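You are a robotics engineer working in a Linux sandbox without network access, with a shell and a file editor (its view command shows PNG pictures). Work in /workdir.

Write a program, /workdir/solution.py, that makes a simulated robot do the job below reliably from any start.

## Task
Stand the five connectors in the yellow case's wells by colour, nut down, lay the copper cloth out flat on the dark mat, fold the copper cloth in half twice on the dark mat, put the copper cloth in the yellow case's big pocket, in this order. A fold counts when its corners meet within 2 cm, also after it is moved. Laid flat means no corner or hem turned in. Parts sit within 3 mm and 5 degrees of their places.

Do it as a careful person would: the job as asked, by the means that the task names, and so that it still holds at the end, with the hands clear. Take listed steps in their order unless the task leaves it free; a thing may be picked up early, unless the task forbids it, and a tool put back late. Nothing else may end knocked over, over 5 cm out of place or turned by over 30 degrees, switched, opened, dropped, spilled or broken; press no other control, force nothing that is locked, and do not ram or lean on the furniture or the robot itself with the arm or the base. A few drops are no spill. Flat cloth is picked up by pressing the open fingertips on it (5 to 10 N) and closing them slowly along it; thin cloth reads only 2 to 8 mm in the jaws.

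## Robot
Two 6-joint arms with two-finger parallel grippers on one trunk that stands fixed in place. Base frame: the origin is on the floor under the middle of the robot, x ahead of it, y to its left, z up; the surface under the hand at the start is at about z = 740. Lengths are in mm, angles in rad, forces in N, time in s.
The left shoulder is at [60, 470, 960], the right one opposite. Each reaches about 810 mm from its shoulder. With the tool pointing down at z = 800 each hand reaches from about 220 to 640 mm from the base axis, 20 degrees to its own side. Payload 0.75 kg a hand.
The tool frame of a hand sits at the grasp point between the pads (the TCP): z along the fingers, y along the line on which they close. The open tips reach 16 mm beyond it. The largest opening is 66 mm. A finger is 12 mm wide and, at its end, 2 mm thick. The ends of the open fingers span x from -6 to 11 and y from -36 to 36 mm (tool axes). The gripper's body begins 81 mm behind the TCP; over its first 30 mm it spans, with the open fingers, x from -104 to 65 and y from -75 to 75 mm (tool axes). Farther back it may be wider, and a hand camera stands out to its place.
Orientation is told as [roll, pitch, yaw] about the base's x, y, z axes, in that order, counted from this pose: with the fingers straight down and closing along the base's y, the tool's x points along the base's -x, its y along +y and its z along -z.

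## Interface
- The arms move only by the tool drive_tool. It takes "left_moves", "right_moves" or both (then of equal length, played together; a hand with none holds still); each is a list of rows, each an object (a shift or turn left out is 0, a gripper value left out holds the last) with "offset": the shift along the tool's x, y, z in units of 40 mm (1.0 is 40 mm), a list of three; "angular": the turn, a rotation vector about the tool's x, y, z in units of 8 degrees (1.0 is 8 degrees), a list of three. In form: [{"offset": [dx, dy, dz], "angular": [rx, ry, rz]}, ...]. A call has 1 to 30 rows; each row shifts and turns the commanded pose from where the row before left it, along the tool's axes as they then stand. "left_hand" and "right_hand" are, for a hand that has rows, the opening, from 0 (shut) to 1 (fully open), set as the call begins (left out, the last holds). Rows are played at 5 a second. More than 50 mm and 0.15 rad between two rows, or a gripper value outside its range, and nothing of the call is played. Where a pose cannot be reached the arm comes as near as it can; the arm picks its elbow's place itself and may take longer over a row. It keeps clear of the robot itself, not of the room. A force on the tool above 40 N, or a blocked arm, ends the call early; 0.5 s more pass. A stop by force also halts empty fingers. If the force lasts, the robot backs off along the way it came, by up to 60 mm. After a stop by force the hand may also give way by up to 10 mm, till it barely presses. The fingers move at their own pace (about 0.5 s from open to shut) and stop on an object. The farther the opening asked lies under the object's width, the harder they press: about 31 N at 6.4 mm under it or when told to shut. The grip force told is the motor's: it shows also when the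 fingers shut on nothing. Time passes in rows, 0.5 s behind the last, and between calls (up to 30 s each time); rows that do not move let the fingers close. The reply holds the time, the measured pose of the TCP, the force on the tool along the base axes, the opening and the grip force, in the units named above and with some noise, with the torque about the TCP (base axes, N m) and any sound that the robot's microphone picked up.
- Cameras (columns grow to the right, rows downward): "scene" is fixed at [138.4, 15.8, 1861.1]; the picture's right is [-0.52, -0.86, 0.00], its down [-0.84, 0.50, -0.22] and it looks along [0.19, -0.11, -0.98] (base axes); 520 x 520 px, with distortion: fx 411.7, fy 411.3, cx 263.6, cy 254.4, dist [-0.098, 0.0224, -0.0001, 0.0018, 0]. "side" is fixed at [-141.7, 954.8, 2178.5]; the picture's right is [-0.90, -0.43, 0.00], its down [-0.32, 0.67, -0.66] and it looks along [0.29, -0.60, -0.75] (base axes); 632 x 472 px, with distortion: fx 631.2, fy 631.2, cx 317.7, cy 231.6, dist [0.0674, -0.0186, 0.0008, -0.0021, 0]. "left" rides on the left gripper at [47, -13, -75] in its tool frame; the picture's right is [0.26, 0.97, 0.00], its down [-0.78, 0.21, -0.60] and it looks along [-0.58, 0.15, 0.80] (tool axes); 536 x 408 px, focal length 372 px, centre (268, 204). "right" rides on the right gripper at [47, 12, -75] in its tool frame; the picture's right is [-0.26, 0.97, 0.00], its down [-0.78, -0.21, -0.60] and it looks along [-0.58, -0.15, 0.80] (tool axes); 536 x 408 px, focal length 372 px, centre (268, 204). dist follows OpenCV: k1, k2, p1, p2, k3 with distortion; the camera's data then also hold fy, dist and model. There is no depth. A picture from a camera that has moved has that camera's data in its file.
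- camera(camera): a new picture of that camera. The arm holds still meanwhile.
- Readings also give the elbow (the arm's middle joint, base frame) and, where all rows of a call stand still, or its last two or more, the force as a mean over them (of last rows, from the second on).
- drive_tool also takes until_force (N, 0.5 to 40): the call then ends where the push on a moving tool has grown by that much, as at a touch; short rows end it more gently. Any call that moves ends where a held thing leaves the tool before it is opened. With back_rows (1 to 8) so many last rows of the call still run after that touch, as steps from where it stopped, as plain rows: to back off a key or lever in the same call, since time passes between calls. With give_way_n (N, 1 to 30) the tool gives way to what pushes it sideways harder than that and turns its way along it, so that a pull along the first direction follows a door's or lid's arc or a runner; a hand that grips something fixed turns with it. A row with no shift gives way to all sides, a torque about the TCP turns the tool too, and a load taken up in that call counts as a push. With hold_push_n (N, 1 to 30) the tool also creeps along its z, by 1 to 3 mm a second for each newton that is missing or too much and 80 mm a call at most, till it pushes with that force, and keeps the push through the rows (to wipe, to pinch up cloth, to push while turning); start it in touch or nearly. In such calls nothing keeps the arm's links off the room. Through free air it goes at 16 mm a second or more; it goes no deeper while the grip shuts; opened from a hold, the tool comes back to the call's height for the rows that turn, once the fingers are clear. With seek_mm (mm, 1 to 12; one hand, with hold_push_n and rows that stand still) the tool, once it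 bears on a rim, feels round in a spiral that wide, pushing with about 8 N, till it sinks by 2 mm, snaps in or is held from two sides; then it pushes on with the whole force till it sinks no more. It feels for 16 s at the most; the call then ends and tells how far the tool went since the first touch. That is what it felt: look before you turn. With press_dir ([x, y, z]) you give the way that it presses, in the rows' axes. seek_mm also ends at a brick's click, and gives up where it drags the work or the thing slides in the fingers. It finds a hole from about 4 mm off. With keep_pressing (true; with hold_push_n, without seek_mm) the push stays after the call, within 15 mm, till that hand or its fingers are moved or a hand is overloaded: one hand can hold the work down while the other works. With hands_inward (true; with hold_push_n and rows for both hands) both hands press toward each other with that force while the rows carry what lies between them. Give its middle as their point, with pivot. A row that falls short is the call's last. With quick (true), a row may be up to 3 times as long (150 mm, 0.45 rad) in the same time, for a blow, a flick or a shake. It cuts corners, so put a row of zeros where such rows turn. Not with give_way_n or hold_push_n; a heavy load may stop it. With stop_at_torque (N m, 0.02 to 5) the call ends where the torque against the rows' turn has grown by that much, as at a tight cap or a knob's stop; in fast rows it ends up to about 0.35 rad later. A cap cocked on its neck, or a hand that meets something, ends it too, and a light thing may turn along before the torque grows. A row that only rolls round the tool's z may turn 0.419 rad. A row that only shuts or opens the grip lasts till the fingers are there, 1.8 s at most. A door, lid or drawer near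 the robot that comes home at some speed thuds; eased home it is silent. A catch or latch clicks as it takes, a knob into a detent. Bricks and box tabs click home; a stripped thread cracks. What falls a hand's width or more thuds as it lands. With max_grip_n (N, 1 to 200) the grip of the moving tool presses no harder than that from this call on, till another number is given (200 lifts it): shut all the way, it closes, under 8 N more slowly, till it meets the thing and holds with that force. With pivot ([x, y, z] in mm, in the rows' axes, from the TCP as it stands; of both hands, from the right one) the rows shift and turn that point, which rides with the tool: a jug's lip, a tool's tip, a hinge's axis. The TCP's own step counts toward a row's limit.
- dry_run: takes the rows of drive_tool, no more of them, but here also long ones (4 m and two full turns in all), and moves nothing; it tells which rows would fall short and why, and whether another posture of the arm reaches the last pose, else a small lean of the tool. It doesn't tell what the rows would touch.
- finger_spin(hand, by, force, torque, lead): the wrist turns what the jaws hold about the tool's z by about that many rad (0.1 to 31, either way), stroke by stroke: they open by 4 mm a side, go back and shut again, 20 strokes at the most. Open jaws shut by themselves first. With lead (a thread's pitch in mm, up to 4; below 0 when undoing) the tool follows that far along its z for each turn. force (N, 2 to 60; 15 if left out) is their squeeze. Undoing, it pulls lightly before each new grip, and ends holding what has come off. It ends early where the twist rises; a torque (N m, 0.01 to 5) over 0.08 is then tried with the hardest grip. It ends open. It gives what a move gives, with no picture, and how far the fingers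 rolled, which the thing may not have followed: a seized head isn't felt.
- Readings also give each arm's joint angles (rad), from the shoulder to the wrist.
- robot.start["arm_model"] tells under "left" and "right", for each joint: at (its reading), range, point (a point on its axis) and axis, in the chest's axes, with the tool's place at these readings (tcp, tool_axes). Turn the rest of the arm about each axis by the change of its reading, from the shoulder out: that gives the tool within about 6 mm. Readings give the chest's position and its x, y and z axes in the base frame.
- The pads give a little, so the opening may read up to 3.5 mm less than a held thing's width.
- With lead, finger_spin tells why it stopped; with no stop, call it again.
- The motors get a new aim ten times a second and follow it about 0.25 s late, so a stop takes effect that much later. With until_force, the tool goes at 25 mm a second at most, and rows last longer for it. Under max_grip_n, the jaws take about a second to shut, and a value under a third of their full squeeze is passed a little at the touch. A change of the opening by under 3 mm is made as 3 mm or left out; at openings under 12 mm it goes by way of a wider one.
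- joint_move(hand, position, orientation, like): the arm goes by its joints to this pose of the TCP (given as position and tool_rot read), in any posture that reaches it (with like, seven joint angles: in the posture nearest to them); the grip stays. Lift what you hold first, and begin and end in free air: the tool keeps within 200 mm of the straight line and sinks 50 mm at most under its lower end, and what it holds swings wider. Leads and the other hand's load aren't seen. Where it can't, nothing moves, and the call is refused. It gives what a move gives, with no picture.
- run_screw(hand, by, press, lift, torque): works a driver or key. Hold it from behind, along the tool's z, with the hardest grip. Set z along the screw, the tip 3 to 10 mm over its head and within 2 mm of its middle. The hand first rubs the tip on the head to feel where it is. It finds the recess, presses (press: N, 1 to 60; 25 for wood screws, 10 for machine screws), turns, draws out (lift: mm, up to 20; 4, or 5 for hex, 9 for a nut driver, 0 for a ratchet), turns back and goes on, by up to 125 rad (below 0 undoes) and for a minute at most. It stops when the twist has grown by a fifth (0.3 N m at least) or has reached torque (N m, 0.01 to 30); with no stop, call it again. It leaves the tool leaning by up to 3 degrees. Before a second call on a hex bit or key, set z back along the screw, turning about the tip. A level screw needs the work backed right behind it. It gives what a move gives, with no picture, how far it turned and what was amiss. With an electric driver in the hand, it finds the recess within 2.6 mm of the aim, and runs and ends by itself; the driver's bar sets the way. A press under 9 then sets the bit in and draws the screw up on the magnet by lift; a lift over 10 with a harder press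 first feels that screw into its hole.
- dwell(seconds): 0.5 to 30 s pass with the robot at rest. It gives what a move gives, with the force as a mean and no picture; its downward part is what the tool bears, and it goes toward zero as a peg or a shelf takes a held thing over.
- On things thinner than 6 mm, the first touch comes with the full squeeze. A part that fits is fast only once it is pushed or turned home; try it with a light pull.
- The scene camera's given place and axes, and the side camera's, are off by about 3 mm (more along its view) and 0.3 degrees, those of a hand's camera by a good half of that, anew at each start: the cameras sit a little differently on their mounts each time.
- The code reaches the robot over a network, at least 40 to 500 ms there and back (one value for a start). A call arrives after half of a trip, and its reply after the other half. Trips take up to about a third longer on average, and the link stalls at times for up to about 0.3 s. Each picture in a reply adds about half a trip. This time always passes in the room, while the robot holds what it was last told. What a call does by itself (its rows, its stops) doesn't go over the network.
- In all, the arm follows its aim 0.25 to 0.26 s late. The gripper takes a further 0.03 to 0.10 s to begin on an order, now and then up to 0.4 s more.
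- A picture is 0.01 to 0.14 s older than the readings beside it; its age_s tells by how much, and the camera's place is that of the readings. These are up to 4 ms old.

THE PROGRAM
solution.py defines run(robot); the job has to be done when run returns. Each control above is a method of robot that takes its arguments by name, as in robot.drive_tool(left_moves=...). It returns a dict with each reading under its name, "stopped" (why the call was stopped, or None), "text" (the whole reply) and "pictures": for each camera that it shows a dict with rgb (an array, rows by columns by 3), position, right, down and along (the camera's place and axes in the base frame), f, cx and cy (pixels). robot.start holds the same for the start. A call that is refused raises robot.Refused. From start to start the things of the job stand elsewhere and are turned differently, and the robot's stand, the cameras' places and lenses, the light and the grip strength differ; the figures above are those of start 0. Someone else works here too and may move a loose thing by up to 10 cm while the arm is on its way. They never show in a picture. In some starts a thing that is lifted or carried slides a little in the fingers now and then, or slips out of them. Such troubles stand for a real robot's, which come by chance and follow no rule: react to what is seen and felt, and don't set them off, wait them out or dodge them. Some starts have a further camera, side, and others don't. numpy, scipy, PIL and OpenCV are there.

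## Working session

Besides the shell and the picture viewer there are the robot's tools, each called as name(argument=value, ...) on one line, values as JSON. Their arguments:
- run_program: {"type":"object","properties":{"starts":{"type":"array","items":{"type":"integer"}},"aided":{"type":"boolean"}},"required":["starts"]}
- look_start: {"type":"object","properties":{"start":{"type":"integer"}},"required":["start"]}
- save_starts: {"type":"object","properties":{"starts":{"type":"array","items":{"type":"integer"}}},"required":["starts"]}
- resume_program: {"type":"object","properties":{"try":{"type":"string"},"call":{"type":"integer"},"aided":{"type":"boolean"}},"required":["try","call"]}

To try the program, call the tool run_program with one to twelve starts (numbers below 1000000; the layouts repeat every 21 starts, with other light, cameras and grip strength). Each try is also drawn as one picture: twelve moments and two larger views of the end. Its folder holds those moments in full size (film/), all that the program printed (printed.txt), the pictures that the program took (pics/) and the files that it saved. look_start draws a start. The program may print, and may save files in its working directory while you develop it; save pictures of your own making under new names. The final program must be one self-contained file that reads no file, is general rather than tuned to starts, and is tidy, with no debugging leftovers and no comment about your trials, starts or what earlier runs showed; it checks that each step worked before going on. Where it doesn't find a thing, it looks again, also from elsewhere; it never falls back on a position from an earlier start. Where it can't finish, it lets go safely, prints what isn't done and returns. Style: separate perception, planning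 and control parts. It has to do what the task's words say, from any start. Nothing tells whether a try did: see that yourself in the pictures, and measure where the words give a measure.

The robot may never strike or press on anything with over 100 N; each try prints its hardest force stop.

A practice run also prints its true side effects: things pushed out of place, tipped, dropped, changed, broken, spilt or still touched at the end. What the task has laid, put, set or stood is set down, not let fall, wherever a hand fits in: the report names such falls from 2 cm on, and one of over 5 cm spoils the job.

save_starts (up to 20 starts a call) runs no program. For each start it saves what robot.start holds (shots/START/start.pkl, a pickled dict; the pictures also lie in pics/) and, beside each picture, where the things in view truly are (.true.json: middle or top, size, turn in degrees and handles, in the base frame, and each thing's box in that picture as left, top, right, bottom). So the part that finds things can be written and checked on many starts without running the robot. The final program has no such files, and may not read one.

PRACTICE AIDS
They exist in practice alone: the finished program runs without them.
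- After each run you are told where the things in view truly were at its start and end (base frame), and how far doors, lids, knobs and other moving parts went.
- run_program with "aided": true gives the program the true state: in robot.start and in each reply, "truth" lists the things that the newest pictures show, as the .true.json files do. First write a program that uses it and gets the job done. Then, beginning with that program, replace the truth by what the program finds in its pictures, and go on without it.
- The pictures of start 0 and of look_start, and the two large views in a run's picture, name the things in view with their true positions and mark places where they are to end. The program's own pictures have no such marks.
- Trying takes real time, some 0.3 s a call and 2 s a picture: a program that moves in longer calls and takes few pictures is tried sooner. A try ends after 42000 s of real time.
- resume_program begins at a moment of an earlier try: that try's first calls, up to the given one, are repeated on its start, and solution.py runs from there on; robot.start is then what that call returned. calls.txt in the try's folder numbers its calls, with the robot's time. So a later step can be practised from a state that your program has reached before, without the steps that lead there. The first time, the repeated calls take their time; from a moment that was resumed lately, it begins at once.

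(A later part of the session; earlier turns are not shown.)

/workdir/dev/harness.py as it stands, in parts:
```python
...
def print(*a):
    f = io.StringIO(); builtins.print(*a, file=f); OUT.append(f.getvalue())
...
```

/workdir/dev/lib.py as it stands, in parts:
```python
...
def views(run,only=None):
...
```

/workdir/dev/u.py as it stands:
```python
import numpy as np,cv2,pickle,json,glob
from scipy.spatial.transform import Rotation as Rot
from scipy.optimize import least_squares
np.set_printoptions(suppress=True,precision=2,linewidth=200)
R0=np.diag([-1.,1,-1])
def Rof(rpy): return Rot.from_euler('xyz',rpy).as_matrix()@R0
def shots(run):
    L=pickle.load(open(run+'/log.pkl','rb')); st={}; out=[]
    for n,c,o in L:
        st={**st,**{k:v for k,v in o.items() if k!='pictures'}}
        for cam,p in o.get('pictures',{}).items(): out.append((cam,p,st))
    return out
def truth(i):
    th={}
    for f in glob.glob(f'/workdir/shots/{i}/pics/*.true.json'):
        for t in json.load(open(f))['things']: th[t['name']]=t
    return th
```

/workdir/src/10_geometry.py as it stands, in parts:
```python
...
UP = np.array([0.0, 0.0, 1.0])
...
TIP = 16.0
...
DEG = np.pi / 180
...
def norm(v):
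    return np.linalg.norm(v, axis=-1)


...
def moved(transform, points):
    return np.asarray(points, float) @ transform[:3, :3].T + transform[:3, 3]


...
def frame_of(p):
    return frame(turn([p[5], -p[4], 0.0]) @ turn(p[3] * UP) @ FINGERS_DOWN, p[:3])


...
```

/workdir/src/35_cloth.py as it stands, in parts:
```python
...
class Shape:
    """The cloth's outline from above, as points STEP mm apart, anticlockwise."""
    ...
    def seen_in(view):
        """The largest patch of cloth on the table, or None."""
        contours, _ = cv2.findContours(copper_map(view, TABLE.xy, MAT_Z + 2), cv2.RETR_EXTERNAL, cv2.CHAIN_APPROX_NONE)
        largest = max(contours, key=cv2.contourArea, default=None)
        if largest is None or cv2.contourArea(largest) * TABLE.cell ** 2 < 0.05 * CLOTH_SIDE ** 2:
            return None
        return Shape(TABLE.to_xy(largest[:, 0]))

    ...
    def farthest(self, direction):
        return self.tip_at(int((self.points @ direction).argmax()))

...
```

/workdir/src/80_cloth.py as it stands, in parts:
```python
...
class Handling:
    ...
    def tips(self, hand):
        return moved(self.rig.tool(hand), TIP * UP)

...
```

View /workdir/pics/a.png

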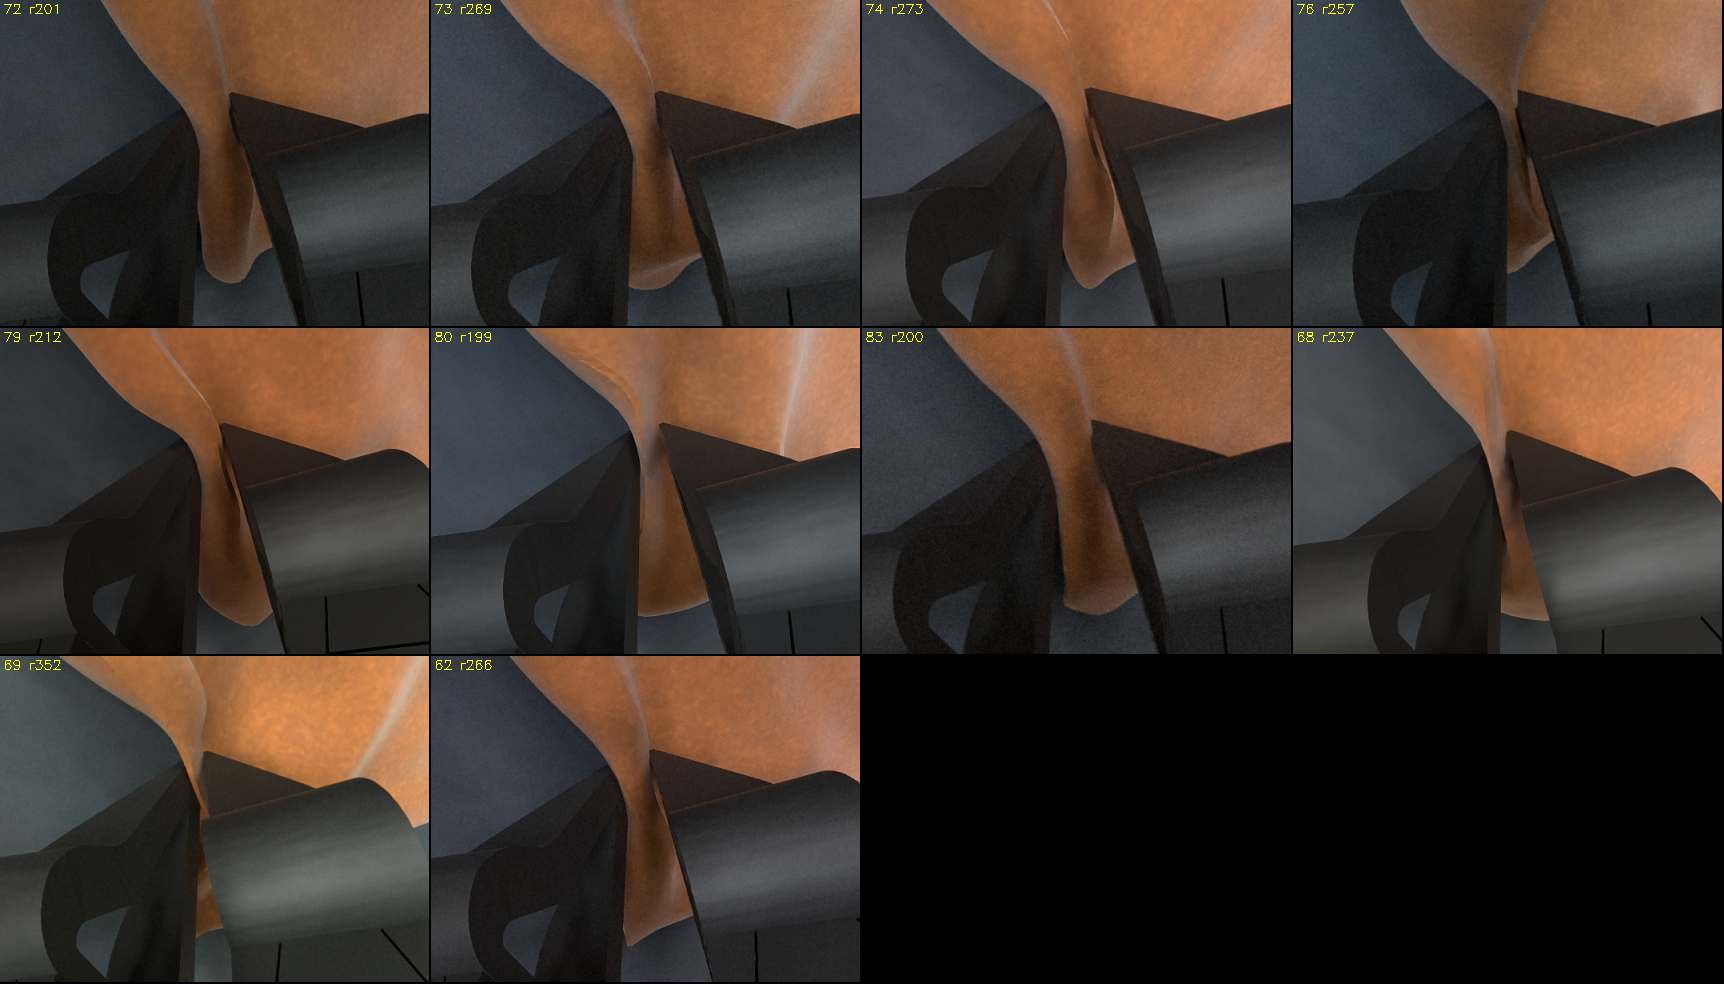

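```bash
cd /workdir/dev; cat t37.py; python3 - <<'EOF'
from lib import *
for r,c in (('059_start73',249),('059_start73',247),('059_start79',192)):
    V=pickle.load(open('/workdir/runs/'+r+'/log.pkl','rb'))['views']
    for d in V:
        if abs(d['call']-c)<1: print(r,d['call'],{h:np.r_[p[:3],p[3:]/DEG].round() for h,p in d['poses'].items()})
EOF
```

```text
exec(open('t22.py').read().split("for mat,a in")[0])
lib.hem_near=lambda v,s,z:s; lib.lies_at=lambda *a:False
def _slide(s,h,a,b,push): s.glide({h:[b]})
FakeRig.slide=_slide
def _drive(s,rows,**k):
    for h in rows:
        T=frame_of(s.P[h])
        for r in rows[h]: assert norm(r[:3])<.15,r; T=T@twist(r)
        s.glide({h:[pose_of(T,s.P[h][3])]})
FakeRig.drive=_drive
FakeRig.gap=lambda s,h:s.G.get(h,2.)
_td=Handling.touch_down
def td(self,poses,gap,push): _td(self,poses,gap,push); self.rig.G=dict.fromkeys(poses,gap)
Handling.touch_down=td
def still(s,*a,**k): s.G={} if k.get('max_grip_n') else s.G
FakeRig.still=still; FakeRig.G={}
for mat,a in (((430,-30),0),((480,-80),3),((480,20),-3),((430,20),0),((480,-30),0),((430,-80),0)):
    j=Job.__new__(Job); j.rig=FakeRig(); j.mat=np.r_[mat,0.]; j.case=j.rig.case=j.mat+(5,-345,0); j.touch=np.array([2.,2.]); c=cloth_place(j.mat)
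    j.find_landmarks=lambda:None
    F=Folding(j); S=Spreading(j); sq=rect(c,322,322,a)
    for name,f in (('B',lambda:S.smooth(poly(placed(np.r_[c,0],[(-160,-130),(-130,-160),(130,-160),(160,-130),(160,130),(130,160),(-130,160),(-160,130)])))),('Q',lambda:F.square_up(rect(packet_place(j.case)+(78,62),163,163,a))),('F1',lambda:F.halve(sq)),('F2',lambda:(F.quarter(rect(strip_place(j.mat)-(68,0),163,324,0)),j.park(*HANDS))),('W',lambda:F.stow(rect(packet_place(j.case)+(78,62),163,163,a))),
        ('G',lambda:S.fetch(rect(j.case[:2]+(30,0),150,150,20))),('H',lambda:S.fetch(rect((500,-100),150,150,20)))):
        j.rig.P=dict(PARK); j.rig.log=[]; j.rig.q={}; F.held={}
        try: f()
        except Setback as e: print('SETBACK',e)
        L=j.rig.log
        if L: print(mat,a,name,'room',min(l[0] for l in L),'bad',sum(l[1] for l in L),'jump',max(l[2] for l in L),'posts',min(l[3] for l in L))
        if name+'%d%d'%mat in sys.argv[1:]:
            for l in L: print('    ',str(l).replace(' ',''))
    def opening():
        y=mat[1]/2+50; sh=iter([poly([(345,-15),(420,80),(345,400),(270,80)]),poly([(545,y-228),(545,y+228),(319,y)])])
        def shape(): j.park(*(h for h in HANDS if h not in S.held)); return next(sh)
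        S.shape=shape; S.open_out(rect((450,280),160,160,10))
    for name,f in (('L',lambda:S.lay_again(sq)),('O',opening)):
        j.rig.P=dict(PARK); j.rig.log=[]; j.rig.q={}; F.held={}; S.held={}
        try: f()
        except Setback as e: print('SETBACK',e)
        L=j.rig.log
        if L: print(mat,a,name,'room',min(l[0] for l in L),'bad',sum(l[1] for l in L),'jump',max(l[2] for l in L),'posts',min(l[3] for l in L))
        if name+'%d%d'%mat in sys.argv[1:]:
            for l in L: print('    ',str(l).replace(' ',''))
059_start73 249 {'left': array([334., -97., 791.,   0.,  30.,  -1.]), 'right': array([ 485., -105.,  770.,    1.,    8.,   18.])}
059_start73 247 {'left': array([310.,  87., 915.,  -0.,  42.,   0.]), 'right': array([461.,  79., 908.,   1.,  25.,  22.])}
059_start79 192 {'left': array([364., -95., 790.,  -1.,  31.,  -4.]), 'right': array([ 506., -101.,  770.,   -1.,    0.,   18.])}
```

```bash
cd /workdir/dev; cat > t56.py <<'EOF'
import sys,glob,re,json,numpy as np
R=[]
for run in sorted(sum([glob.glob(f'/workdir/runs/{b}_*') for b in sys.argv[1].split(',')],[])):
    L=[l for l in open(run+'/log.txt') if 'text:' not in l]; steps=''
    tag=open(run+'/printed.txt').read()[:8]
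    for i,l in enumerate(L):
        for k,s in (('OPEN_OUT','O'),('LAY_AGAIN','A'),('SMOOTH','B'),('FETCH','G')):
            if ' %s '%k in l: steps+=s
        if ' SHAPE ' in l: last=l
        if ' HALVE ' in l:
            c=np.array(json.loads(re.findall(r'\[\[[-\d,\[\]]*\]\]',last)[-1])); m=c.mean(0)
            o=[np.argmax((c[:,:2]-m[:2])@d) for d in ((-1,1),(-1,-1),(1,1),(1,-1))]
            print(run[-11:],tag,'%-8s'%steps,'NL NR FL FR',c[o,2]-743,'diag',np.round([np.linalg.norm(c[o[0],:2]-c[o[3],:2]),np.linalg.norm(c[o[1],:2]-c[o[2],:2])])); R.append(c[o,2]-743); steps=''
print(np.mean(R,0),np.std(R,0))
EOF
python3 t56.py 057,058,059; cat t22.py | head -60
```

```text
057_start48 d8.0 l0. OOA      NL NR FL FR [ 9  0  9 11] diag [421. 442.]
057_start49 d5.5 l0. OO       NL NR FL FR [4 5 0 1] diag [461. 428.]
057_start50 d8.0 l0. OAO      NL NR FL FR [11 11  9  5] diag [436. 448.]
057_start51 d5.5 l0. OAA      NL NR FL FR [ 0 17  8  0] diag [458. 425.]
057_start52 d5.5 l0. O        NL NR FL FR [12  0 14  0] diag [459. 441.]
057_start53 d5.5 l0. O        NL NR FL FR [11  7  0  0] diag [456. 447.]
057_start54 d8.0 l0. OO       NL NR FL FR [0 5 0 0] diag [450. 440.]
057_start55 d8.0 l0. O        NL NR FL FR [ 7  3 20  0] diag [446. 435.]
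057_start56 d5.5 l0. OA       NL NR FL FR [12  7  0  0] diag [456. 440.]
057_start57 d8.0 l0. OAA      NL NR FL FR [ 0  9 18  8] diag [439. 450.]
057_start58 d8.0 l0. OA       NL NR FL FR [11  9  1 10] diag [441. 459.]
057_start59 d8.0 l0. O        NL NR FL FR [5 6 1 0] diag [448. 439.]
058_start60 p10 h56: OA       NL NR FL FR [ 0 15  0  5] diag [433. 455.]
058_start61 p10 h56: OO       NL NR FL FR [1 5 0 2] diag [462. 436.]
058_start62 p10 h56: O        NL NR FL FR [1 0 1 0] diag [459. 435.]
058_start63 p10 h36: OAAA     NL NR FL FR [ 0 11  0  0] diag [429. 452.]
058_start64 p14 h56: OA       NL NR FL FR [0 1 0 0] diag [435. 447.]
058_start64 p14 h56: A        NL NR FL FR [9 0 3 7] diag [445. 459.]
058_start65 p14 h56: OA       NL NR FL FR [ 7 13  0  0] diag [442. 451.]
058_start66 p14 h36: OAOAA    NL NR FL FR [1 0 0 1] diag [458. 432.]
058_start67 p14 h36: OA       NL NR FL FR [ 9 11  0 14] diag [433. 448.]
058_start68 p10 h36: O        NL NR FL FR [0 8 3 0] diag [433. 430.]
058_start69 p10 h36: OA       NL NR FL FR [ 4 13 15  0] diag [449. 441.]
058_start70 p14 h56: OA       NL NR FL FR [ 0  1 12  0] diag [455. 449.]
059_start72 p21 h26: O        NL NR FL FR [7 0 5 7] diag [441. 455.]
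059_start73 p21 h44: OO       NL NR FL FR [ 2 11 16  7] diag [445. 446.]
059_start74 p16 h44: OBAB     NL NR FL FR [ 0 15  0  0] diag [446. 447.]
059_start75 p21 h26: OOGO     NL NR FL FR [0 8 4 5] diag [452. 443.]
059_start76 p16 h26: OAA      NL NR FL FR [ 1  0  3 12] diag [449. 458.]
059_start77 p21 h44: O        NL NR FL FR [7 4 0 0] diag [443. 460.]
059_start77 p21 h44: GOA      NL NR FL FR [13  9  0  0] diag [454. 436.]
059_start79 p21 h26: O        NL NR FL FR [ 0 12  9  8] diag [438. 455.]
059_start80 p21 h44: O        NL NR FL FR [4 0 3 0] diag [453. 450.]
059_start80 p21 h44: GOO      NL NR FL FR [ 0 10  0  5] diag [455. 457.]
059_start81 p21 h44: OO       NL NR FL FR [ 0 10  0  0] diag [453. 443.]
059_start82 p21 h26: OABAB    NL NR FL FR [15  0  0  0] diag [453. 451.]
059_start83 p16 h44: O        NL NR FL FR [0 9 2 9] diag [436. 457.]
[4.40540541 6.62162162 4.21621622 3.16216216] [4.78431819 5.12203165 5.8777415  4.20111641]
from lib import *
# dry plan of the cloth steps with a fake rig; hand to hand room, room over the connectors
st=state('046_start5',60)
rd=st['rig']['readings']
SPH=np.array([(0,0,-5,10),(0,0,-50,26),(-3,55,-98,32),(-3,-55,-98,32),(-3,0,-98,36),(-92,0,-112,33),(-55,0,-135,18),(52,0,-85,20),(0,0,-150,35),(0,0,-200,38)],float)
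def room(a,b):
    A,B=moved(frame_of(a),SPH[:,:3]),moved(frame_of(b),SPH[:,:3]); D=norm(A[:,None]-B[None])-SPH[:,3][:,None]-SPH[:,3][None]
    return D.min(),np.unravel_index(D.argmin(),D.shape)
def posts_room(p,case):
    A=moved(frame_of(p),SPH[:,:3]); best=999
    for n,c in CONNECTORS.items():
        w=placed(case,WELLS[n]); best=min(best,(np.hypot(np.maximum(norm(A[:,:2]-w)-c.radius,0),np.maximum(A[:,2]-750-c.length,0))-SPH[:,3]).min())
    return min(best,(A[2:,2]-SPH[2:,3]-742).min())
class FakeRig:
    def __init__(s):
        s.arms={h:Arm(rd['arm_model'][h],np.array(rd['chest position'])) for h in HANDS}; s.P=dict(PARK); s.log=[]; s.q={}
    def pose(s,h): return s.P[h]
    def tool(s,h): return frame_of(s.P[h])
    def gap(s,h): return 2.
    def look(s,c): return None
    def glide(s,paths,**k):
        n=len(next(iter(paths.values())))
        for i in range(n):
            a=dict(s.P); worst=(999,); bad=0; jump=0; pr=999
            for t in np.linspace(0,1,9)[1:]:
                for h in paths:
                    s.P[h]=a[h]+t*(paths[h][i]-a[h]); q=s.arms[h].joints_for(s.P[h],0.0); bad+=q is None; pr=min(pr,posts_room(s.P[h],s.case))
                    if q is not None:
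                        if h in s.q: jump=max(jump,np.abs(q-s.q[h]).max())
                        s.q[h]=q
                r=room(s.P['left'],s.P['right']); worst=min(worst,(round(r[0]),tuple(map(int,r[1]))))
            s.log.append((worst,bad,round(jump/DEG),round(pr),{h[0]:((moved(frame_of(s.P[h]),TIP*UP)-(0,0,744)).round().astype(int).tolist(),(s.P[h][3:]/DEG).round().astype(int).tolist()) for h in paths}))
    def descend(s,goals,heights,offset=raised,**k): s.glide({h:[offset(g,z) for z in heights] for h,g in goals.items()})
    def settle(s,goals,**k): s.glide({h:[g] for h,g in goals.items()})
    def still(s,*a,**k): pass
    def drive(s,rows,**k):
        for h in rows: s.P[h]=s.P[h]+np.r_[frame_of(s.P[h])[:3,1]*np.sign(rows[h][0][4])*17,0,0,0]
import lib; lib.tip_near=lambda v,tip,z,s:tip; lib.tip_in_space=lambda a,b,tip,z,s:tip
def poly(P): P=np.array(P,float); return Shape(np.vstack([np.linspace(a,b,200,endpoint=False) for a,b in zip(P,np.roll(P,-1,0))]))
def rect(c,w,h,a): return poly(placed(np.r_[c,a*DEG],SQUARE*(w/2,h/2)))
for mat,a in (((430,-30),0),((480,-80),3),((480,20),-3)):
    j=Job.__new__(Job); j.rig=FakeRig(); j.mat=np.r_[mat,0.]; j.case=j.rig.case=j.mat+(5,-345,0); j.touch=np.array([2.,2.]); c=cloth_place(j.mat)
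    F=Folding(j); S=Spreading(j); sq=rect(c,322,322,a); cs=sq.corners()
    def opening():
        y=mat[1]/2+50; sh=iter([poly([(345,-15),(420,80),(345,400),(270,80)]),poly([(545,y-228),(545,y+228),(319,y)])])
        def shape(): j.park(*(h for h in HANDS if h not in S.held)); return next(sh)
        S.shape=shape; S.open_out(rect((450,280),160,160,10))
    for name,f in (('F1',lambda:F.fold_once(sq)),('F2',lambda:F.fold_again(rect((c[0]-80,max(c[1],10)),163,324,a))),('W',lambda:F.stow(rect((c[0]-80,max(35,mat[1]+40)-80),163,163,a))),
                   ('T',lambda:F.tow(rect(c-(80,0),163,324,a),60)),('L',lambda:S.lay_again(sq)),('O',opening)):
        j.rig.P=dict(PARK); j.rig.log=[]; j.rig.q={}; F.held={}; S.held={}
        try: f()
        except Setback as e: print('SETBACK',e)
        L=j.rig.log
        if L: print(mat,a,name,'room',min(l[0] for l in L),'bad',sum(l[1] for l in L),'jump',max(l[2] for l in L),'posts',min(l[3] for l in L))
        if name+str(mat[1]) in sys.argv[1:]:
            for l in L: print('    ',str(l).replace(' ',''))
```

```bash
cd /workdir/runs; for r in 059_*; do echo $r $(head -1 $r/printed.txt); done; for r in 059_start72 059_start75 059_start78 059_start83; do echo == $r; grep -v 'text:' $r/log.txt | awk '/ FETCH /{w=1} w' | cut -c1-170 | head -48; done
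```

```text
059_start72 p21 h26: 23 O D 44 S 49 L 99 F1 52 (12) F2 27 (29) FQ 24 (47) W 27 (30) END1 t406| G 19 O D 27 S 25 L 53 O ! 50 G 20 O D 38 TIME t702
059_start73 p21 h44: 21 O D 37 S 47 L 54 O D 46 S 48 L 98 F1 51 (11) F2 26 (22) FQ 25 (72) G 16 O D 31 S 37 L 98 TIME t728
059_start74 p16 h44: 22 O D 44 S 46 L 97 B 99 A L 99 B 97 F1 51 (16) F2 27 (19) FQ 25 (74) G 17 O D 34 S 51 L 97 A L 99 TIME t709
059_start75 p21 h26: 21 O D ! 18 O D 23 ! 23 G 18 O D 34 S 28 L 97 F1 52 (42) G 16 O D 23 ! 27 O D 27 S 40 ! 41 G 20 O D 39 S 36 TIME t730
059_start76 p16 h26: 22 O D 35 S 44 L 99 A L 100 A L 100 F1 51 (6) F2 27 (20) FQ 26 (37) W 28 (38) END1 t605| t605
059_start77 p21 h44: 19 O D 36 S 45 L 97 F1 51 (10) F2 25 (18) FQ 26 (19) W 27 (22) END1 t416| G 21 O D 34 S 33 L 99 A L 100 F1 51 (18) F2 27 (26) TIME t772
059_start78 p21 h44: 19 O D 40 S 42 L ! 27 O D 43 ! 44 G 16 O D 49 S 47 ! 47 O D 38 S 45 L 84 A L 91 A L 98 B 100 A TIME t714
059_start79 p21 h26: 19 O D 35 S 48 L 100 F1 51 (12) F2 26 (26) FQ 24 (68) G 19 O D 31 ! 34 O D 49 S 50 L 89 TIME t703
059_start80 p21 h44: 19 O D 42 S 44 L 99 F1 51 (9) F2 25 (29) FQ 25 (23) W 26 (17) END1 t416| G ! 25 O D 37 S 39 L 48 O D 53 S 52 L 100 F1 51 (11) TIME t764
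059_start81 p21 h44: 21 O D 42 S ! 44 O D 40 S 59 L 100 F1 52 (14) F2 ! 46 (21) G 13 O D 25 S 33 L 92 A L 98 A L 99 TIME t701
059_start82 p21 h26: 18 O D 35 S 45 L 74 A L 98 B 99 A L 100 B 100 F1 51 (14) F2 27 (27) FQ 24 (28) W 26 (34) END1 t599| t599
059_start83 p16 h44: 21 O D 38 S 47 L 99 F1 51 (9) F2 26 (24) FQ 24 (10) G 17 O D 31 S 38 L 55 O ! 55 G 17 O D 26 S 31 L 94 TIME t719
== 059_start72
[240] FETCH t=406 
   [247] touch 42 r miss[-1,1,0] at[464,-397] yaw 10 lean 0
   [249] gaps [1.9] at ['[467,-396,2][0,0]'] 
[259] SHAPE 0.187/0.19 true [[348,101,743],[333,60,743],[415,80,745],[332,37,765]]
[259] OPEN_OUT t=454 
   located l[0,0] rise 0
   [272] touch 38 l miss[0,-2,3] at[294,47] yaw -118 lean 2
   [274] gaps [1.9] at ['[305,37,6][1,0]'] 
   took {l:Tip([283,54],152,f5)}
[274] DRAW_OUT t=474 [374,31]
[278] SHAPE 0.255/0.27 true [[252,345,741],[372,239,755],[244,166,772],[254,173,749]]
   located r[0,9] rise 9
   [290] touch 38 r miss[1,6,6] at[258,197] yaw 109 lean 41
   [292] gaps [3.4] at ['[264,202,8][-12,41]'] 
   took {r:Tip([254,176],-116,f12)}
[292] LAY_TRIANGLE t=508
[301] SHAPE 0.250/0.25 true [[356,141,751],[521,42,743],[551,-82,777],[543,-67,771]]
   located l[-2,-1] rise 1
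   [313] touch 38 l miss[2,0,-2] at[382,147] yaw 13 lean 2
   [315] gaps [1.8] at ['[387,128,2][1,-1]'] 
   took {l:Tip([378,159],102,f17)}
[315] LAY_BY_EDGE t=547
[326] SHAPE 0.548/0.53 true [[265,165,763],[519,9,743],[269,-159,777],[265,-126,757]]
[326] OPEN_OUT t=576 
   located l[13,-16] rise 0
   [338] touch 38 l miss[0,-4,0] at[309,-185] yaw -46 lean 36
   [340] gaps [0.0] at ['[311,-183,5][26,-27]'] 
   [346] SETBACK a corner is not where it was
[349] SHAPE 0.521/0.5 true [[265,165,763],[519,9,743],[282,-128,759],[265,-126,757]]
[349] FETCH t=608 
   [356] touch 42 l miss[0,0,-1] at[377,7] yaw -56 lean 0
   [358] gaps [1.9] at ['[388,13,2][1,0]'] 
[367] SHAPE 0.202/0.2 true [[370,193,741],[368,115,748],[369,98,743],[368,129,743]]
[367] OPEN_OUT t=653 
   located l[2,1] rise 0
   [380] touch 38 l miss[1,-2,1] at[296,113] yaw -85 lean 2
   [382] gaps [2.4] at ['[306,114,3][1,0]'] 
   took {l:Tip([283,115],-174,f2)}
[382] DRAW_OUT t=672 [385,105]
[385] SHAPE 0.373/0.38 true [[221,267,741],[432,71,755],[348,164,745],[290,307,753]]
   located r[-15,4] rise 9
   [397] touch 38 r miss[0,2,2] at[430,83] yaw 7 lean 38
   [399] gaps [1.9] at ['[432,92,7][38,7]'] 
   took {r:Tip([424,70],-91,f11)}
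== 059_start75
[81] FETCH t=149 
   [88] touch 42 l miss[-2,0,6] at[348,318] yaw -28 lean 0
   [90] gaps [5.7] at ['[347,318,5][0,0]'] 
[99] SHAPE 0.180/0.18 true [[396,69,747],[356,106,743],[389,179,747],[271,157,747]]
[99] OPEN_OUT t=195 
   located l[-4,5] rise 1
   [113] touch 38 l miss[0,0,4] at[320,81] yaw -64 lean 2
   [115] gaps [2.3] at ['[335,92,8][1,1]'] 
   took {l:Tip([309,75],-154,f5)}
[115] DRAW_OUT t=216 [374,135]
[118] SHAPE 0.351/0.34 true [[328,306,741],[328,117,749],[287,118,743],[295,250,756]]
   located r[-3,1] rise 3
   [130] touch 38 r miss[2,3,0] at[341,135] yaw 17 lean 41
   [132] gaps [1.7] at ['[344,146,5][40,15]'] 
   took {r:Tip([331,119],-99,f45)}
[132] LAY_TRIANGLE t=250
[141] SHAPE 0.305/0.29 true [[397,177,743],[528,-100,759],[499,-103,743],[460,32,769]]
   located l[1,-1] rise 0
   [153] touch 38 l miss[-1,1,1] at[405,169] yaw 42 lean 2
   [155] gaps [1.5] at ['[421,154,2][1,-1]'] 
   took {l:Tip([399,177],132,f4)}
[155] LAY_BY_EDGE t=291
[166] SHAPE 1.012/0.97 true [[289,161,743],[291,-149,751],[601,-166,748],[610,159,747]]
      frame [[284,-150],[608,-164],[620,160],[296,168]] [324,324,324,318] []
[166] HALVE t=320 
   [169] hems l[0,-4] r[0,3] [[289,161,743],[291,-149,751],[601,-166,748],[610,159,747]]
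   [177] touch 42 l miss[-1,0,-1] at[457,150] yaw -92 lean 0 r miss[-2,0,-1] at[444,-143] yaw 88 lean 0
   [181] gaps [0.0, 1.5] at ['[458,149,2][0,0]', '[447,-142,-1][0,0]'] [[291,164,743],[300,-153,752],[591,-168,746],[607,158,747]]
   [191] touch 46 l miss[0,1,-1] at[458,150] yaw -92 lean 0
   [194] gaps [2.3] at ['[459,148,2][1,-1]'] [[300,167,743],[299,-152,752],[591,-163,746],[587,162,747]]
   [196] hanging ['[266,129,153]', '[268,-168,155]'] [[302,130,743],[234,-176,767],[266,-177,752],[285,143,769]]
   [198] low ['[449,129,26]', '[448,-167,25]'] [[303,132,743],[309,-181,752],[302,-172,743],[328,153,743]]
[205] SHAPE 0.541/0.52 true [[308,138,743],[327,-181,752],[321,-173,743],[348,152,743]]
      frame [[312,-186],[478,-175],[489,138],[303,159]] [167,313,187,345] ['Tip([315,139],118,f23)', 'Tip([325,-175],-141,f16)', 'Tip([471,-10],-4,f13)']
      MEET 42 
   [208] closeup
[209] FETCH t=396 
   [216] touch 42 l miss[-1,1,0] at[395,56] yaw -51 lean 0
   [218] gaps [2.1] at ['[396,54,3][0,-1]'] 
[227] SHAPE 0.153/0.16 true [[319,194,751],[394,147,743],[338,176,743],[421,181,743]]
[227] OPEN_OUT t=443 
   located l[-8,7] rise 15
   [241] touch 38 l miss[0,2,2] at[320,92] yaw -51 lean 2
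   [243] gaps [3.6] at ['[331,100,5][1,1]'] 
   took {l:Tip([316,86],-140,f6)}
[243] DRAW_OUT t=465 [397,134]
[246] SHAPE 0.209/0.23 true [[275,370,742],[375,195,747],[355,316,759],[379,190,761]]
   [246] SETBACK the cloth is out of reach
== 059_start78
[145] FETCH t=253 
   [152] touch 42 l miss[0,0,2] at[315,141] yaw -52 lean 0
   [154] gaps [0.0] at ['[317,143,3][1,0]'] 
   [162] touch 46 l miss[1,-1,1] at[317,140] yaw -52 lean 0
   [164] gaps [2.0] at ['[322,143,3][1,-1]'] 
[173] SHAPE 0.159/0.16 true [[438,214,746],[383,174,752],[428,103,743],[428,130,745]]
[173] OPEN_OUT t=318 
   located l[2,2] rise 0
   [187] touch 38 l miss[-1,-1,2] at[312,157] yaw -95 lean 2
   [189] gaps [2.0] at ['[326,156,5][1,0]'] 
   took {l:Tip([301,159],174,f8)}
[189] DRAW_OUT t=339 [393,150]
[192] SHAPE 0.476/0.49 true [[177,97,753],[367,255,769],[349,318,741],[402,88,748]]
   located r[-37,6] rise 20
   [204] touch 38 r miss[0,2,2] at[366,98] yaw 4 lean 24
   [206] gaps [0.0] at ['[366,103,4][24,4]'] 
   located r[-9,2] rise 10
   [220] touch 46 r miss[2,4,1] at[366,115] yaw 7 lean 38
   [222] gaps [2.0] at ['[367,121,6][38,7]'] 
   took {r:Tip([359,97],-86,f25)}
[222] LAY_TRIANGLE t=388
[231] SHAPE 0.488/0.47 true [[361,-114,747],[547,25,778],[431,177,741],[464,-115,754]]
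   [231] SETBACK no second corner shows
[234] SHAPE 0.485/0.47 true [[361,-114,747],[547,25,778],[431,177,741],[464,-116,754]]
[234] OPEN_OUT t=414 
   located l[-1,0] rise 1
   [246] touch 38 l miss[1,-2,0] at[375,-110] yaw -40 lean 22
   [248] gaps [1.7] at ['[386,-100,6][18,-14]'] 
   took {l:Tip([361,-113],-129,f4)}
[248] DRAW_OUT t=434 [473,22]
[252] SHAPE 0.375/0.38 true [[353,374,771],[320,128,762],[229,-30,746],[371,126,743]]
   located r[0,3] rise 5
   [264] touch 38 r miss[-1,0,-2] at[222,-14] yaw -9 lean 16
   [266] gaps [0.0] at ['[226,5,0][-15,4]'] 
   located r[-2,5] rise 0
   [281] touch 46 r miss[-1,-2,-1] at[220,-6] yaw -9 lean 16
   [283] gaps [2.6] at ['[221,18,-1][-15,4]'] 
   took {r:Tip([224,-21],-99,f29)}
[283] LAY_TRIANGLE t=489
[292] SHAPE 0.461/0.45 true [[561,237,741],[339,46,756],[540,-160,778],[373,10,756]]
   located l[-4,-4] rise 0
   [304] touch 38 l miss[0,-3,-1] at[352,40] yaw -92 lean 2
   [306] gaps [2.0] at ['[370,37,3][1,-1]'] 
   took {l:Tip([340,44],178,f10)}
[306] LAY_BY_EDGE t=529
[317] SHAPE 0.871/0.84 true [[585,143,743],[268,158,758],[288,-148,758],[523,-139,743]]
      frame [[271,-122],[541,-161],[597,144],[263,172]] [272,310,334,294] ['Tip([523,-134],-56,f33)', 'Tip([273,161],131,f15)', 'Tip([583,140],18,f14)']
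[317] LAY_AGAIN t=560 
== 059_start83
[214] FETCH t=366 
   [221] touch 42 r miss[0,2,2] at[420,-62] yaw 49 lean 0
   [223] gaps [2.9] at ['[423,-62,1][1,1]'] 
[232] SHAPE 0.175/0.17 true [[374,74,743],[380,72,752],[392,75,751],[360,63,752]]
[232] OPEN_OUT t=411 
   located l[0,-5] rise 3
   [245] touch 38 l miss[0,0,-1] at[346,-43] yaw -59 lean 2
   [247] gaps [2.9] at ['[360,-33,2][2,1]'] 
   took {l:Tip([337,-48],-148,f9)}
[247] DRAW_OUT t=431 [397,30]
[251] SHAPE 0.298/0.31 true [[276,288,759],[314,107,760],[250,159,743],[320,289,777]]
   located r[-15,3] rise 17
   [263] touch 38 r miss[-1,-1,1] at[330,116] yaw 7 lean 28
   [265] gaps [1.4] at ['[332,117,3][27,5]'] 
   took {r:Tip([323,111],-107,f17)}
[265] LAY_TRIANGLE t=461
[274] SHAPE 0.400/0.38 true [[443,106,754],[544,-96,775],[330,17,743],[462,103,753]]
   located l[2,-3] rise 0
   [286] touch 38 l miss[2,-2,-1] at[412,140] yaw -132 lean 2
   [288] gaps [2.2] at ['[424,128,0][1,-1]'] 
   took {l:Tip([401,150],138,f16)}
[288] LAY_BY_EDGE t=501
[299] SHAPE 0.554/0.55 true [[529,4,743],[261,-153,743],[317,26,743],[330,123,760]]
[299] OPEN_OUT t=531 
   [299] SETBACK the cloth is out of reach
[301] SHAPE 0.554/0.55 true [[529,4,743],[261,-153,743],[317,26,743],[330,123,760]]
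[301] FETCH t=533 
   [308] touch 42 l miss[-2,0,0] at[383,14] yaw -55 lean 0
   [310] gaps [0.0] at ['[382,9,0][0,0]'] 
   [319] touch 46 l miss[1,1,0] at[387,14] yaw -55 lean 0
   [321] gaps [1.8] at ['[387,10,0][1,-1]'] 
[330] SHAPE 0.157/0.17 true [[437,175,773],[388,125,743],[410,196,741],[364,264,756]]
[330] OPEN_OUT t=597 
   located l[1,2] rise 0
   [344] touch 38 l miss[-1,1,4] at[345,137] yaw -44 lean 2
   [346] gaps [2.2] at ['[352,148,4][1,1]'] 
   took {l:Tip([338,126],-133,f21)}
[346] DRAW_OUT t=616 [390,173]
[349] SHAPE 0.239/0.26 true [[401,297,741],[389,180,741],[293,172,744],[303,281,749]]
   located r[-1,2] rise 0
   [361] touch 38 r miss[0,5,-1] at[296,195] yaw 101 lean 43
   [363] gaps [1.8] at ['[302,200,4][-7,43]'] 
   took {r:Tip([293,173],-112,f11)}
[363] LAY_TRIANGLE t=647
[372] SHAPE 0.315/0.31 true [[456,128,744],[379,112,752],[560,-77,766],[413,171,760]]
   located l[-1,-5] rise 15
   [384] touch 38 l miss[-1,0,-1] at[410,160] yaw 46 lean 2
   [386] gaps [2.2] at ['[425,149,1][1,-1]'] 
```

```bash
cd /workdir/dev; cat > t57.py <<'EOF'
from lib import *
import re
rows=[]
for run in sorted(sum([glob.glob(f'/workdir/runs/{b}_*') for b in sys.argv[1].split(',')],[])):
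    r=run.split('/')[-1]
    L=[l for l in open(run+'/log.txt') if 'text:' not in l]
    for i,l in enumerate(L):
        if ' DRAW_OUT ' in l and i+1<len(L) and ' SHAPE ' in L[i+1]:
            call=int(L[i+1].split()[0][1:-1]); v=views(r,lambda d:d['call']==call)[0]
            s=Shape.seen_in(v); tail=s.farthest((0.,-1.)); tips=moved(frame_of(v.info['poses']['left']),TIP*UP)
            c=np.array(json.loads(re.findall(r'\[\[[-\d,\[\]]*\]\]',L[i+1])[-1]))
            out=[]
            for m in L[i+2:]:
                if any(k in m for k in (' OPEN_OUT ',' FETCH ',' HALVE ',' LAY_AGAIN ',' SMOOTH ')): break
                if ' SHAPE ' in m: out.append(m.split()[2].split('/')[1])
                if 'SETBACK' in m: out.append('!'+m.split('SETBACK')[1].strip()[:14])
            rows.append((norm(tips[:2]-tail.xy),'%s %4d tail %s flaw %2.0f | held-corner %3.0f tail-corner %3.0f share %.2f'%(r[-2:],call,np.rint(tail.xy),tail.flaw,norm(c-tips).min(),norm(c[:,:2]-tail.xy).min(),s.share),out))
for a in sorted(rows): print('%3.0f'%a[0],a[1],*a[2])
EOF
python3 t57.py 057,058,059
```

```text
162 75   78 tail [331. 217.] flaw 23 | held-corner 100 tail-corner   4 share 0.19 !the cloth is o 0.23
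168 68  290 tail [291. 218.] flaw  6 | held-corner  46 tail-corner   3 share 0.19 !the cloth is o 0.25
180 71  202 tail [383. 203.] flaw 20 | held-corner 121 tail-corner   3 share 0.17 !the cloth is o 0.21
187 79  263 tail [366. 191.] flaw 27 | held-corner  78 tail-corner   3 share 0.28 !the cloth is o 0.34
189 75  246 tail [387. 193.] flaw 22 | held-corner  67 tail-corner   9 share 0.21 !the cloth is o 0.27
217 83  349 tail [295. 170.] flaw 11 | held-corner 111 tail-corner   2 share 0.24 0.31 0.94
231 72  278 tail [257. 163.] flaw 12 | held-corner 101 tail-corner  11 share 0.26 0.25 0.53
239 51  318 tail [387. 145.] flaw 15 | held-corner  95 tail-corner  13 share 0.32 0.55
245 81  253 tail [402. 145.] flaw 16 | held-corner 152 tail-corner   2 share 0.22 0.33 0.92
260 75  269 tail [352. 118.] flaw 26 | held-corner  13 tail-corner   7 share 0.25 0.4 !no second corn 0.41
264 61  278 tail [197. 160.] flaw 10 | held-corner  39 tail-corner  28 share 0.27 !the cloth is o 0.32
265 75  118 tail [333. 118.] flaw 45 | held-corner  90 tail-corner   5 share 0.35 0.29 0.97
266 73  321 tail [365. 115.] flaw  7 | held-corner 107 tail-corner   3 share 0.30 0.37 0.98
271 77  279 tail [300. 110.] flaw 15 | held-corner  92 tail-corner   4 share 0.32 0.33 0.99
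274 49  291 tail [276. 118.] flaw 30 | held-corner  41 tail-corner  59 share 0.40 0.3
277 83  251 tail [332. 101.] flaw 17 | held-corner  92 tail-corner  19 share 0.30 0.38 0.55
288 59  268 tail [413. 100.] flaw  9 | held-corner  75 tail-corner   2 share 0.26 0.4 !no second corn 0.41
297 78  192 tail [388.  86.] flaw 25 | held-corner  72 tail-corner  14 share 0.48 0.47 !no second corn 0.47
299 80  270 tail [390.  85.] flaw 18 | held-corner  91 tail-corner  13 share 0.34 0.39 0.48
299 54   91 tail [329.  83.] flaw  6 | held-corner 106 tail-corner   2 share 0.35 0.65 0.66
300 53  254 tail [465. 109.] flaw 28 | held-corner  54 tail-corner  10 share 0.30 !the cloth is o 0.32
307 74  324 tail [288.  76.] flaw 14 | held-corner 115 tail-corner   4 share 0.33 0.51 0.97
317 52  260 tail [277.  68.] flaw  7 | held-corner  80 tail-corner   2 share 0.46 0.42 !no second corn 0.44
317 75  331 tail [325.  65.] flaw  6 | held-corner  45 tail-corner  10 share 0.38 0.36
320 82   91 tail [287.  62.] flaw 11 | held-corner   5 tail-corner  12 share 0.35 0.45 0.74
326 72  385 tail [432.  65.] flaw 11 | held-corner  91 tail-corner   6 share 0.37
329 48   57 tail [277.  56.] flaw 11 | held-corner  70 tail-corner  22 share 0.34 0.37 0.45
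329 66  149 tail [290.  56.] flaw  7 | held-corner  71 tail-corner   7 share 0.54 0.38 0.94
330 52  305 tail [324.  50.] flaw 53 | held-corner  13 tail-corner  11 share 0.31 0.44
331 55  264 tail [306.  46.] flaw  6 | held-corner  84 tail-corner   0 share 0.57 0.41 0.38
333 66   59 tail [338.  51.] flaw  4 | held-corner  63 tail-corner   7 share 0.40 0.44 0.73
335 62   59 tail [279.  49.] flaw  5 | held-corner  67 tail-corner   3 share 0.37 0.35 0.97 0.93
335 58  284 tail [367.  44.] flaw 12 | held-corner  65 tail-corner   5 share 0.36 0.61
335 56  289 tail [278.  50.] flaw 13 | held-corner  76 tail-corner   2 share 0.42 0.47 0.46
342 53  278 tail [307.  40.] flaw 31 | held-corner  19 tail-corner  39 share 0.46 0.47 0.99
348 61  119 tail [317.  31.] flaw  6 | held-corner  77 tail-corner   6 share 0.35 0.63 1.0 0.95
351 69   59 tail [356.  31.] flaw 25 | held-corner  58 tail-corner   8 share 0.29 0.55 0.96
352 61   75 tail [335.  28.] flaw  4 | held-corner 139 tail-corner   1 share 0.41 0.32 !no second corn 0.33
353 60   60 tail [265.  37.] flaw  4 | held-corner  71 tail-corner  28 share 0.39 0.4 0.88
369 63   77 tail [239.  26.] flaw  9 | held-corner  52 tail-corner   5 share 0.45 0.42 0.84
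370 70   59 tail [283.  19.] flaw  7 | held-corner  53 tail-corner   7 share 0.45 0.47 0.91
370 81   97 tail [254.  22.] flaw 16 | held-corner  29 tail-corner   6 share 0.39 0.59 1.0
378 49   58 tail [329.   4.] flaw  5 | held-corner  50 tail-corner   4 share 0.53 0.44 0.46
380 81   59 tail [250.  13.] flaw  7 | held-corner  76 tail-corner   2 share 0.41 !stopped in row 0.44
393 71  128 tail [291. -11.] flaw 26 | held-corner  24 tail-corner   6 share 0.32 0.3 !no second corn 0.35
396 55  331 tail [255. -10.] flaw 13 | held-corner   8 tail-corner   2 share 0.45 0.47
400 48  126 tail [223.  -4.] flaw 12 | held-corner  21 tail-corner  10 share 0.51 0.53 0.99
400 79  284 tail [352. -17.] flaw  8 | held-corner   8 tail-corner   9 share 0.47 0.5 0.89
403 50   57 tail [312. -25.] flaw  4 | held-corner  20 tail-corner   2 share 0.36 0.38 0.67
404 68  313 tail [360. -22.] flaw 13 | held-corner   8 tail-corner  14 share 0.60 0.53 0.99
404 56   58 tail [251. -14.] flaw  9 | held-corner  20 tail-corner   8 share 0.45 0.51 0.94
405 61  301 tail [295. -22.] flaw  4 | held-corner   7 tail-corner   1 share 0.45 0.52 0.87
405 71  225 tail [364. -23.] flaw 39 | held-corner  51 tail-corner   9 share 0.33 0.54 0.92
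405 58   59 tail [239.  -7.] flaw 17 | held-corner   9 tail-corner  13 share 0.42 0.55 0.92
411 59  312 tail [373. -34.] flaw 15 | held-corner   7 tail-corner   7 share 0.60 0.53
415 57   58 tail [320. -35.] flaw  6 | held-corner  14 tail-corner   1 share 0.34 0.44 0.86
417 64   60 tail [327. -34.] flaw  2 | held-corner  14 tail-corner   3 share 0.35 0.45 0.96
418 73  127 tail [465. -22.] flaw 15 | held-corner  11 tail-corner   2 share 0.47 0.48 0.98
419 67   60 tail [338. -37.] flaw 20 | held-corner  11 tail-corner   7 share 0.32 0.44 0.93
420 50  147 tail [314. -43.] flaw  3 | held-corner   9 tail-corner   2 share 0.39 0.45 0.98 0.94
420 49  126 tail [352. -44.] flaw 23 | held-corner  30 tail-corner   6 share 0.31 0.5 0.96 0.94
420 83   60 tail [329. -38.] flaw  8 | held-corner  17 tail-corner   1 share 0.37 0.47 0.99
421 55   58 tail [316. -43.] flaw  4 | held-corner  13 tail-corner   3 share 0.35 0.45 0.97 0.92
421 65   60 tail [287. -37.] flaw  2 | held-corner  16 tail-corner   1 share 0.41 0.47 !stopped in row 0.75
422 78  252 tail [226. -29.] flaw 29 | held-corner   9 tail-corner   3 share 0.38 0.45 0.84
424 80  336 tail [237. -34.] flaw  9 | held-corner  15 tail-corner   3 share 0.52 0.52 1.0
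425 59   58 tail [358. -47.] flaw  9 | held-corner  13 tail-corner   3 share 0.45 0.5 0.94 0.95
427 78   58 tail [281. -44.] flaw  3 | held-corner  15 tail-corner   2 share 0.40 0.42 !stopped in row 0.27
428 54  158 tail [272. -41.] flaw  5 | held-corner  13 tail-corner   4 share 0.47 0.51 0.98 0.95
428 51   58 tail [362. -47.] flaw 10 | held-corner  11 tail-corner   3 share 0.33 0.45 0.9
429 78  122 tail [219. -35.] flaw 11 | held-corner  18 tail-corner   6 share 0.43 !the cloth is o 0.44
429 74   58 tail [318. -49.] flaw  2 | held-corner  15 tail-corner   1 share 0.44 0.46 0.97
430 72   60 tail [349. -49.] flaw  3 | held-corner  13 tail-corner   5 share 0.43 0.49 0.99
432 77   59 tail [351. -53.] flaw  5 | held-corner  13 tail-corner   5 share 0.35 0.45 0.97
434 73   60 tail [364. -53.] flaw  5 | held-corner   4 tail-corner   3 share 0.34 0.47 0.54
434 71   59 tail [348. -55.] flaw  3 | held-corner  12 tail-corner   4 share 0.32 0.45 0.48
435 76   60 tail [340. -56.] flaw  5 | held-corner  13 tail-corner   3 share 0.33 0.44 0.99
436 79   57 tail [307. -53.] flaw  6 | held-corner   2 tail-corner   1 share 0.32 0.48 1.0
437 52   60 tail [347. -56.] flaw  1 | held-corner   7 tail-corner   1 share 0.33 0.5 0.96 0.97
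438 68   60 tail [346. -55.] flaw  5 | held-corner  11 tail-corner   3 share 0.33 0.43 0.99 0.92
439 80   59 tail [351. -59.] flaw  1 | held-corner  13 tail-corner   2 share 0.41 0.44 0.99
443 53   59 tail [226. -50.] flaw 15 | held-corner   8 tail-corner   6 share 0.43 0.41 0.94 0.98
```

```bash
cd /workdir/runs; cut -c1-150 059_start77/calls.txt | sed -n '1,6p;38,190p' | awk '{printf "%s | ", $0} NR%2==0{print ""}' | cut -c1-240 | head -90
```

```text
1 4.3 s drive_tool | 2 4.4 s camera | 
3 5.0 s camera | 4 5.2 s camera | 
5 10.6 s drive_tool | 6 10.7 s camera | 
38 64.2 s camera | 39 68.3 s drive_tool | 
40 68.4 s camera | 41 72.8 s drive_tool | 
42 72.9 s camera | 43 74.2 s drive_tool | 
44 74.2 s camera | 45 75.3 s drive_tool | 
46 76.5 s drive_tool | 47 77.5 s drive_tool | 
48 77.6 s camera | 49 78.7 s drive_tool | 
50 79.6 s drive_tool | 51 80.6 s drive_tool | 
52 81.4 s drive_tool | 53 82.8 s drive_tool | 
54 86.3 s drive_tool | 55 87.3 s drive_tool | 
56 94.0 s drive_tool | 57 94.8 s drive_tool | 
58 101.0 s drive_tool | 59 101.1 s camera | 
60 105.8 s drive_tool | 61 105.8 s camera | 
62 107.2 s drive_tool | 63 107.2 s camera | 
64 108.3 s drive_tool | 65 109.3 s drive_tool | 
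66 110.5 s drive_tool | 67 110.5 s camera | 
68 111.8 s drive_tool | 69 112.8 s drive_tool | 
70 113.8 s drive_tool | 71 115.2 s drive_tool | 
72 118.7 s drive_tool | 73 119.8 s drive_tool | 
74 124.4 s drive_tool | 75 129.0 s drive_tool | 
76 130.2 s drive_tool | 77 131.2 s drive_tool | 
78 132.2 s drive_tool | 79 133.2 s drive_tool | 
80 135.2 s drive_tool | 81 138.8 s drive_tool | 
82 138.8 s camera | 83 143.8 s drive_tool | 
84 143.8 s camera | 85 145.1 s drive_tool | 
86 145.2 s camera | 87 146.3 s drive_tool | 
88 147.5 s drive_tool | 89 148.5 s drive_tool | 
90 148.5 s camera | 91 149.6 s drive_tool | 
92 150.6 s drive_tool | 93 151.6 s drive_tool | 
94 152.3 s drive_tool | 95 153.7 s drive_tool | 
96 157.3 s drive_tool | 97 158.3 s drive_tool | 
98 162.8 s drive_tool | 99 166.6 s drive_tool | 
100 170.6 s drive_tool | 101 176.1 s drive_tool | 
102 177.5 s drive_tool | 103 178.5 s drive_tool | 
104 179.7 s drive_tool | 105 180.7 s drive_tool | 
106 182.7 s drive_tool | 107 188.3 s drive_tool | 
108 188.4 s camera | 109 193.4 s drive_tool | 
110 193.5 s camera | 111 193.7 s camera | 
112 195.2 s drive_tool | 113 196.3 s drive_tool | 
114 197.3 s drive_tool | 115 198.2 s drive_tool | 
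116 199.2 s drive_tool | 117 200.6 s drive_tool | 
118 208.2 s drive_tool | 119 209.2 s drive_tool | 
120 209.3 s camera | 121 209.4 s camera | 
122 215.4 s drive_tool | 123 215.5 s camera | 
124 219.4 s drive_tool | 125 219.5 s camera | 
126 221.3 s drive_tool | 127 222.4 s drive_tool | 
128 223.2 s drive_tool | 129 224.2 s drive_tool | 
130 226.3 s drive_tool | 131 231.0 s drive_tool | 
132 231.1 s camera | 133 235.0 s drive_tool | 
134 235.1 s camera | 135 235.3 s camera | 
136 239.4 s drive_tool | 137 244.1 s drive_tool | 
138 244.2 s camera | 139 245.7 s drive_tool | 
140 246.7 s drive_tool | 141 247.6 s drive_tool | 
142 248.6 s drive_tool | 143 249.6 s drive_tool | 
144 251.0 s drive_tool | 145 252.2 s drive_tool | 
146 253.0 s drive_tool | 147 253.8 s drive_tool | 
148 254.6 s drive_tool | 149 256.0 s drive_tool | 
150 256.1 s camera | 151 257.0 s drive_tool | 
152 258.4 s drive_tool | 153 259.7 s drive_tool | 
154 260.9 s drive_tool | 155 261.7 s drive_tool | 
156 263.1 s drive_tool | 157 270.1 s drive_tool | 
158 271.1 s drive_tool | 159 271.2 s camera | 
160 272.6 s drive_tool | 161 273.8 s drive_tool | 
162 273.9 s camera | 163 278.4 s drive_tool | 
164 278.6 s camera | 165 280.0 s drive_tool | 
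166 281.0 s drive_tool | 167 282.0 s drive_tool | 
168 283.0 s drive_tool | 169 283.8 s drive_tool | 
170 284.8 s drive_tool | 171 286.2 s drive_tool | 
172 293.6 s drive_tool | 173 294.6 s drive_tool | 
174 294.7 s camera | 175 300.2 s drive_tool | 
176 300.3 s camera | 177 304.5 s drive_tool | 
178 304.6 s camera | 179 306.4 s drive_tool | 
180 307.6 s drive_tool | 181 308.6 s drive_tool | 
182 309.5 s drive_tool | 183 311.3 s drive_tool | 
184 316.1 s drive_tool | 185 316.1 s camera | 
186 320.3 s drive_tool | 187 320.3 s camera | 
188 324.6 s drive_tool | 189 328.6 s drive_tool | 
190 330.0 s drive_tool | 
```

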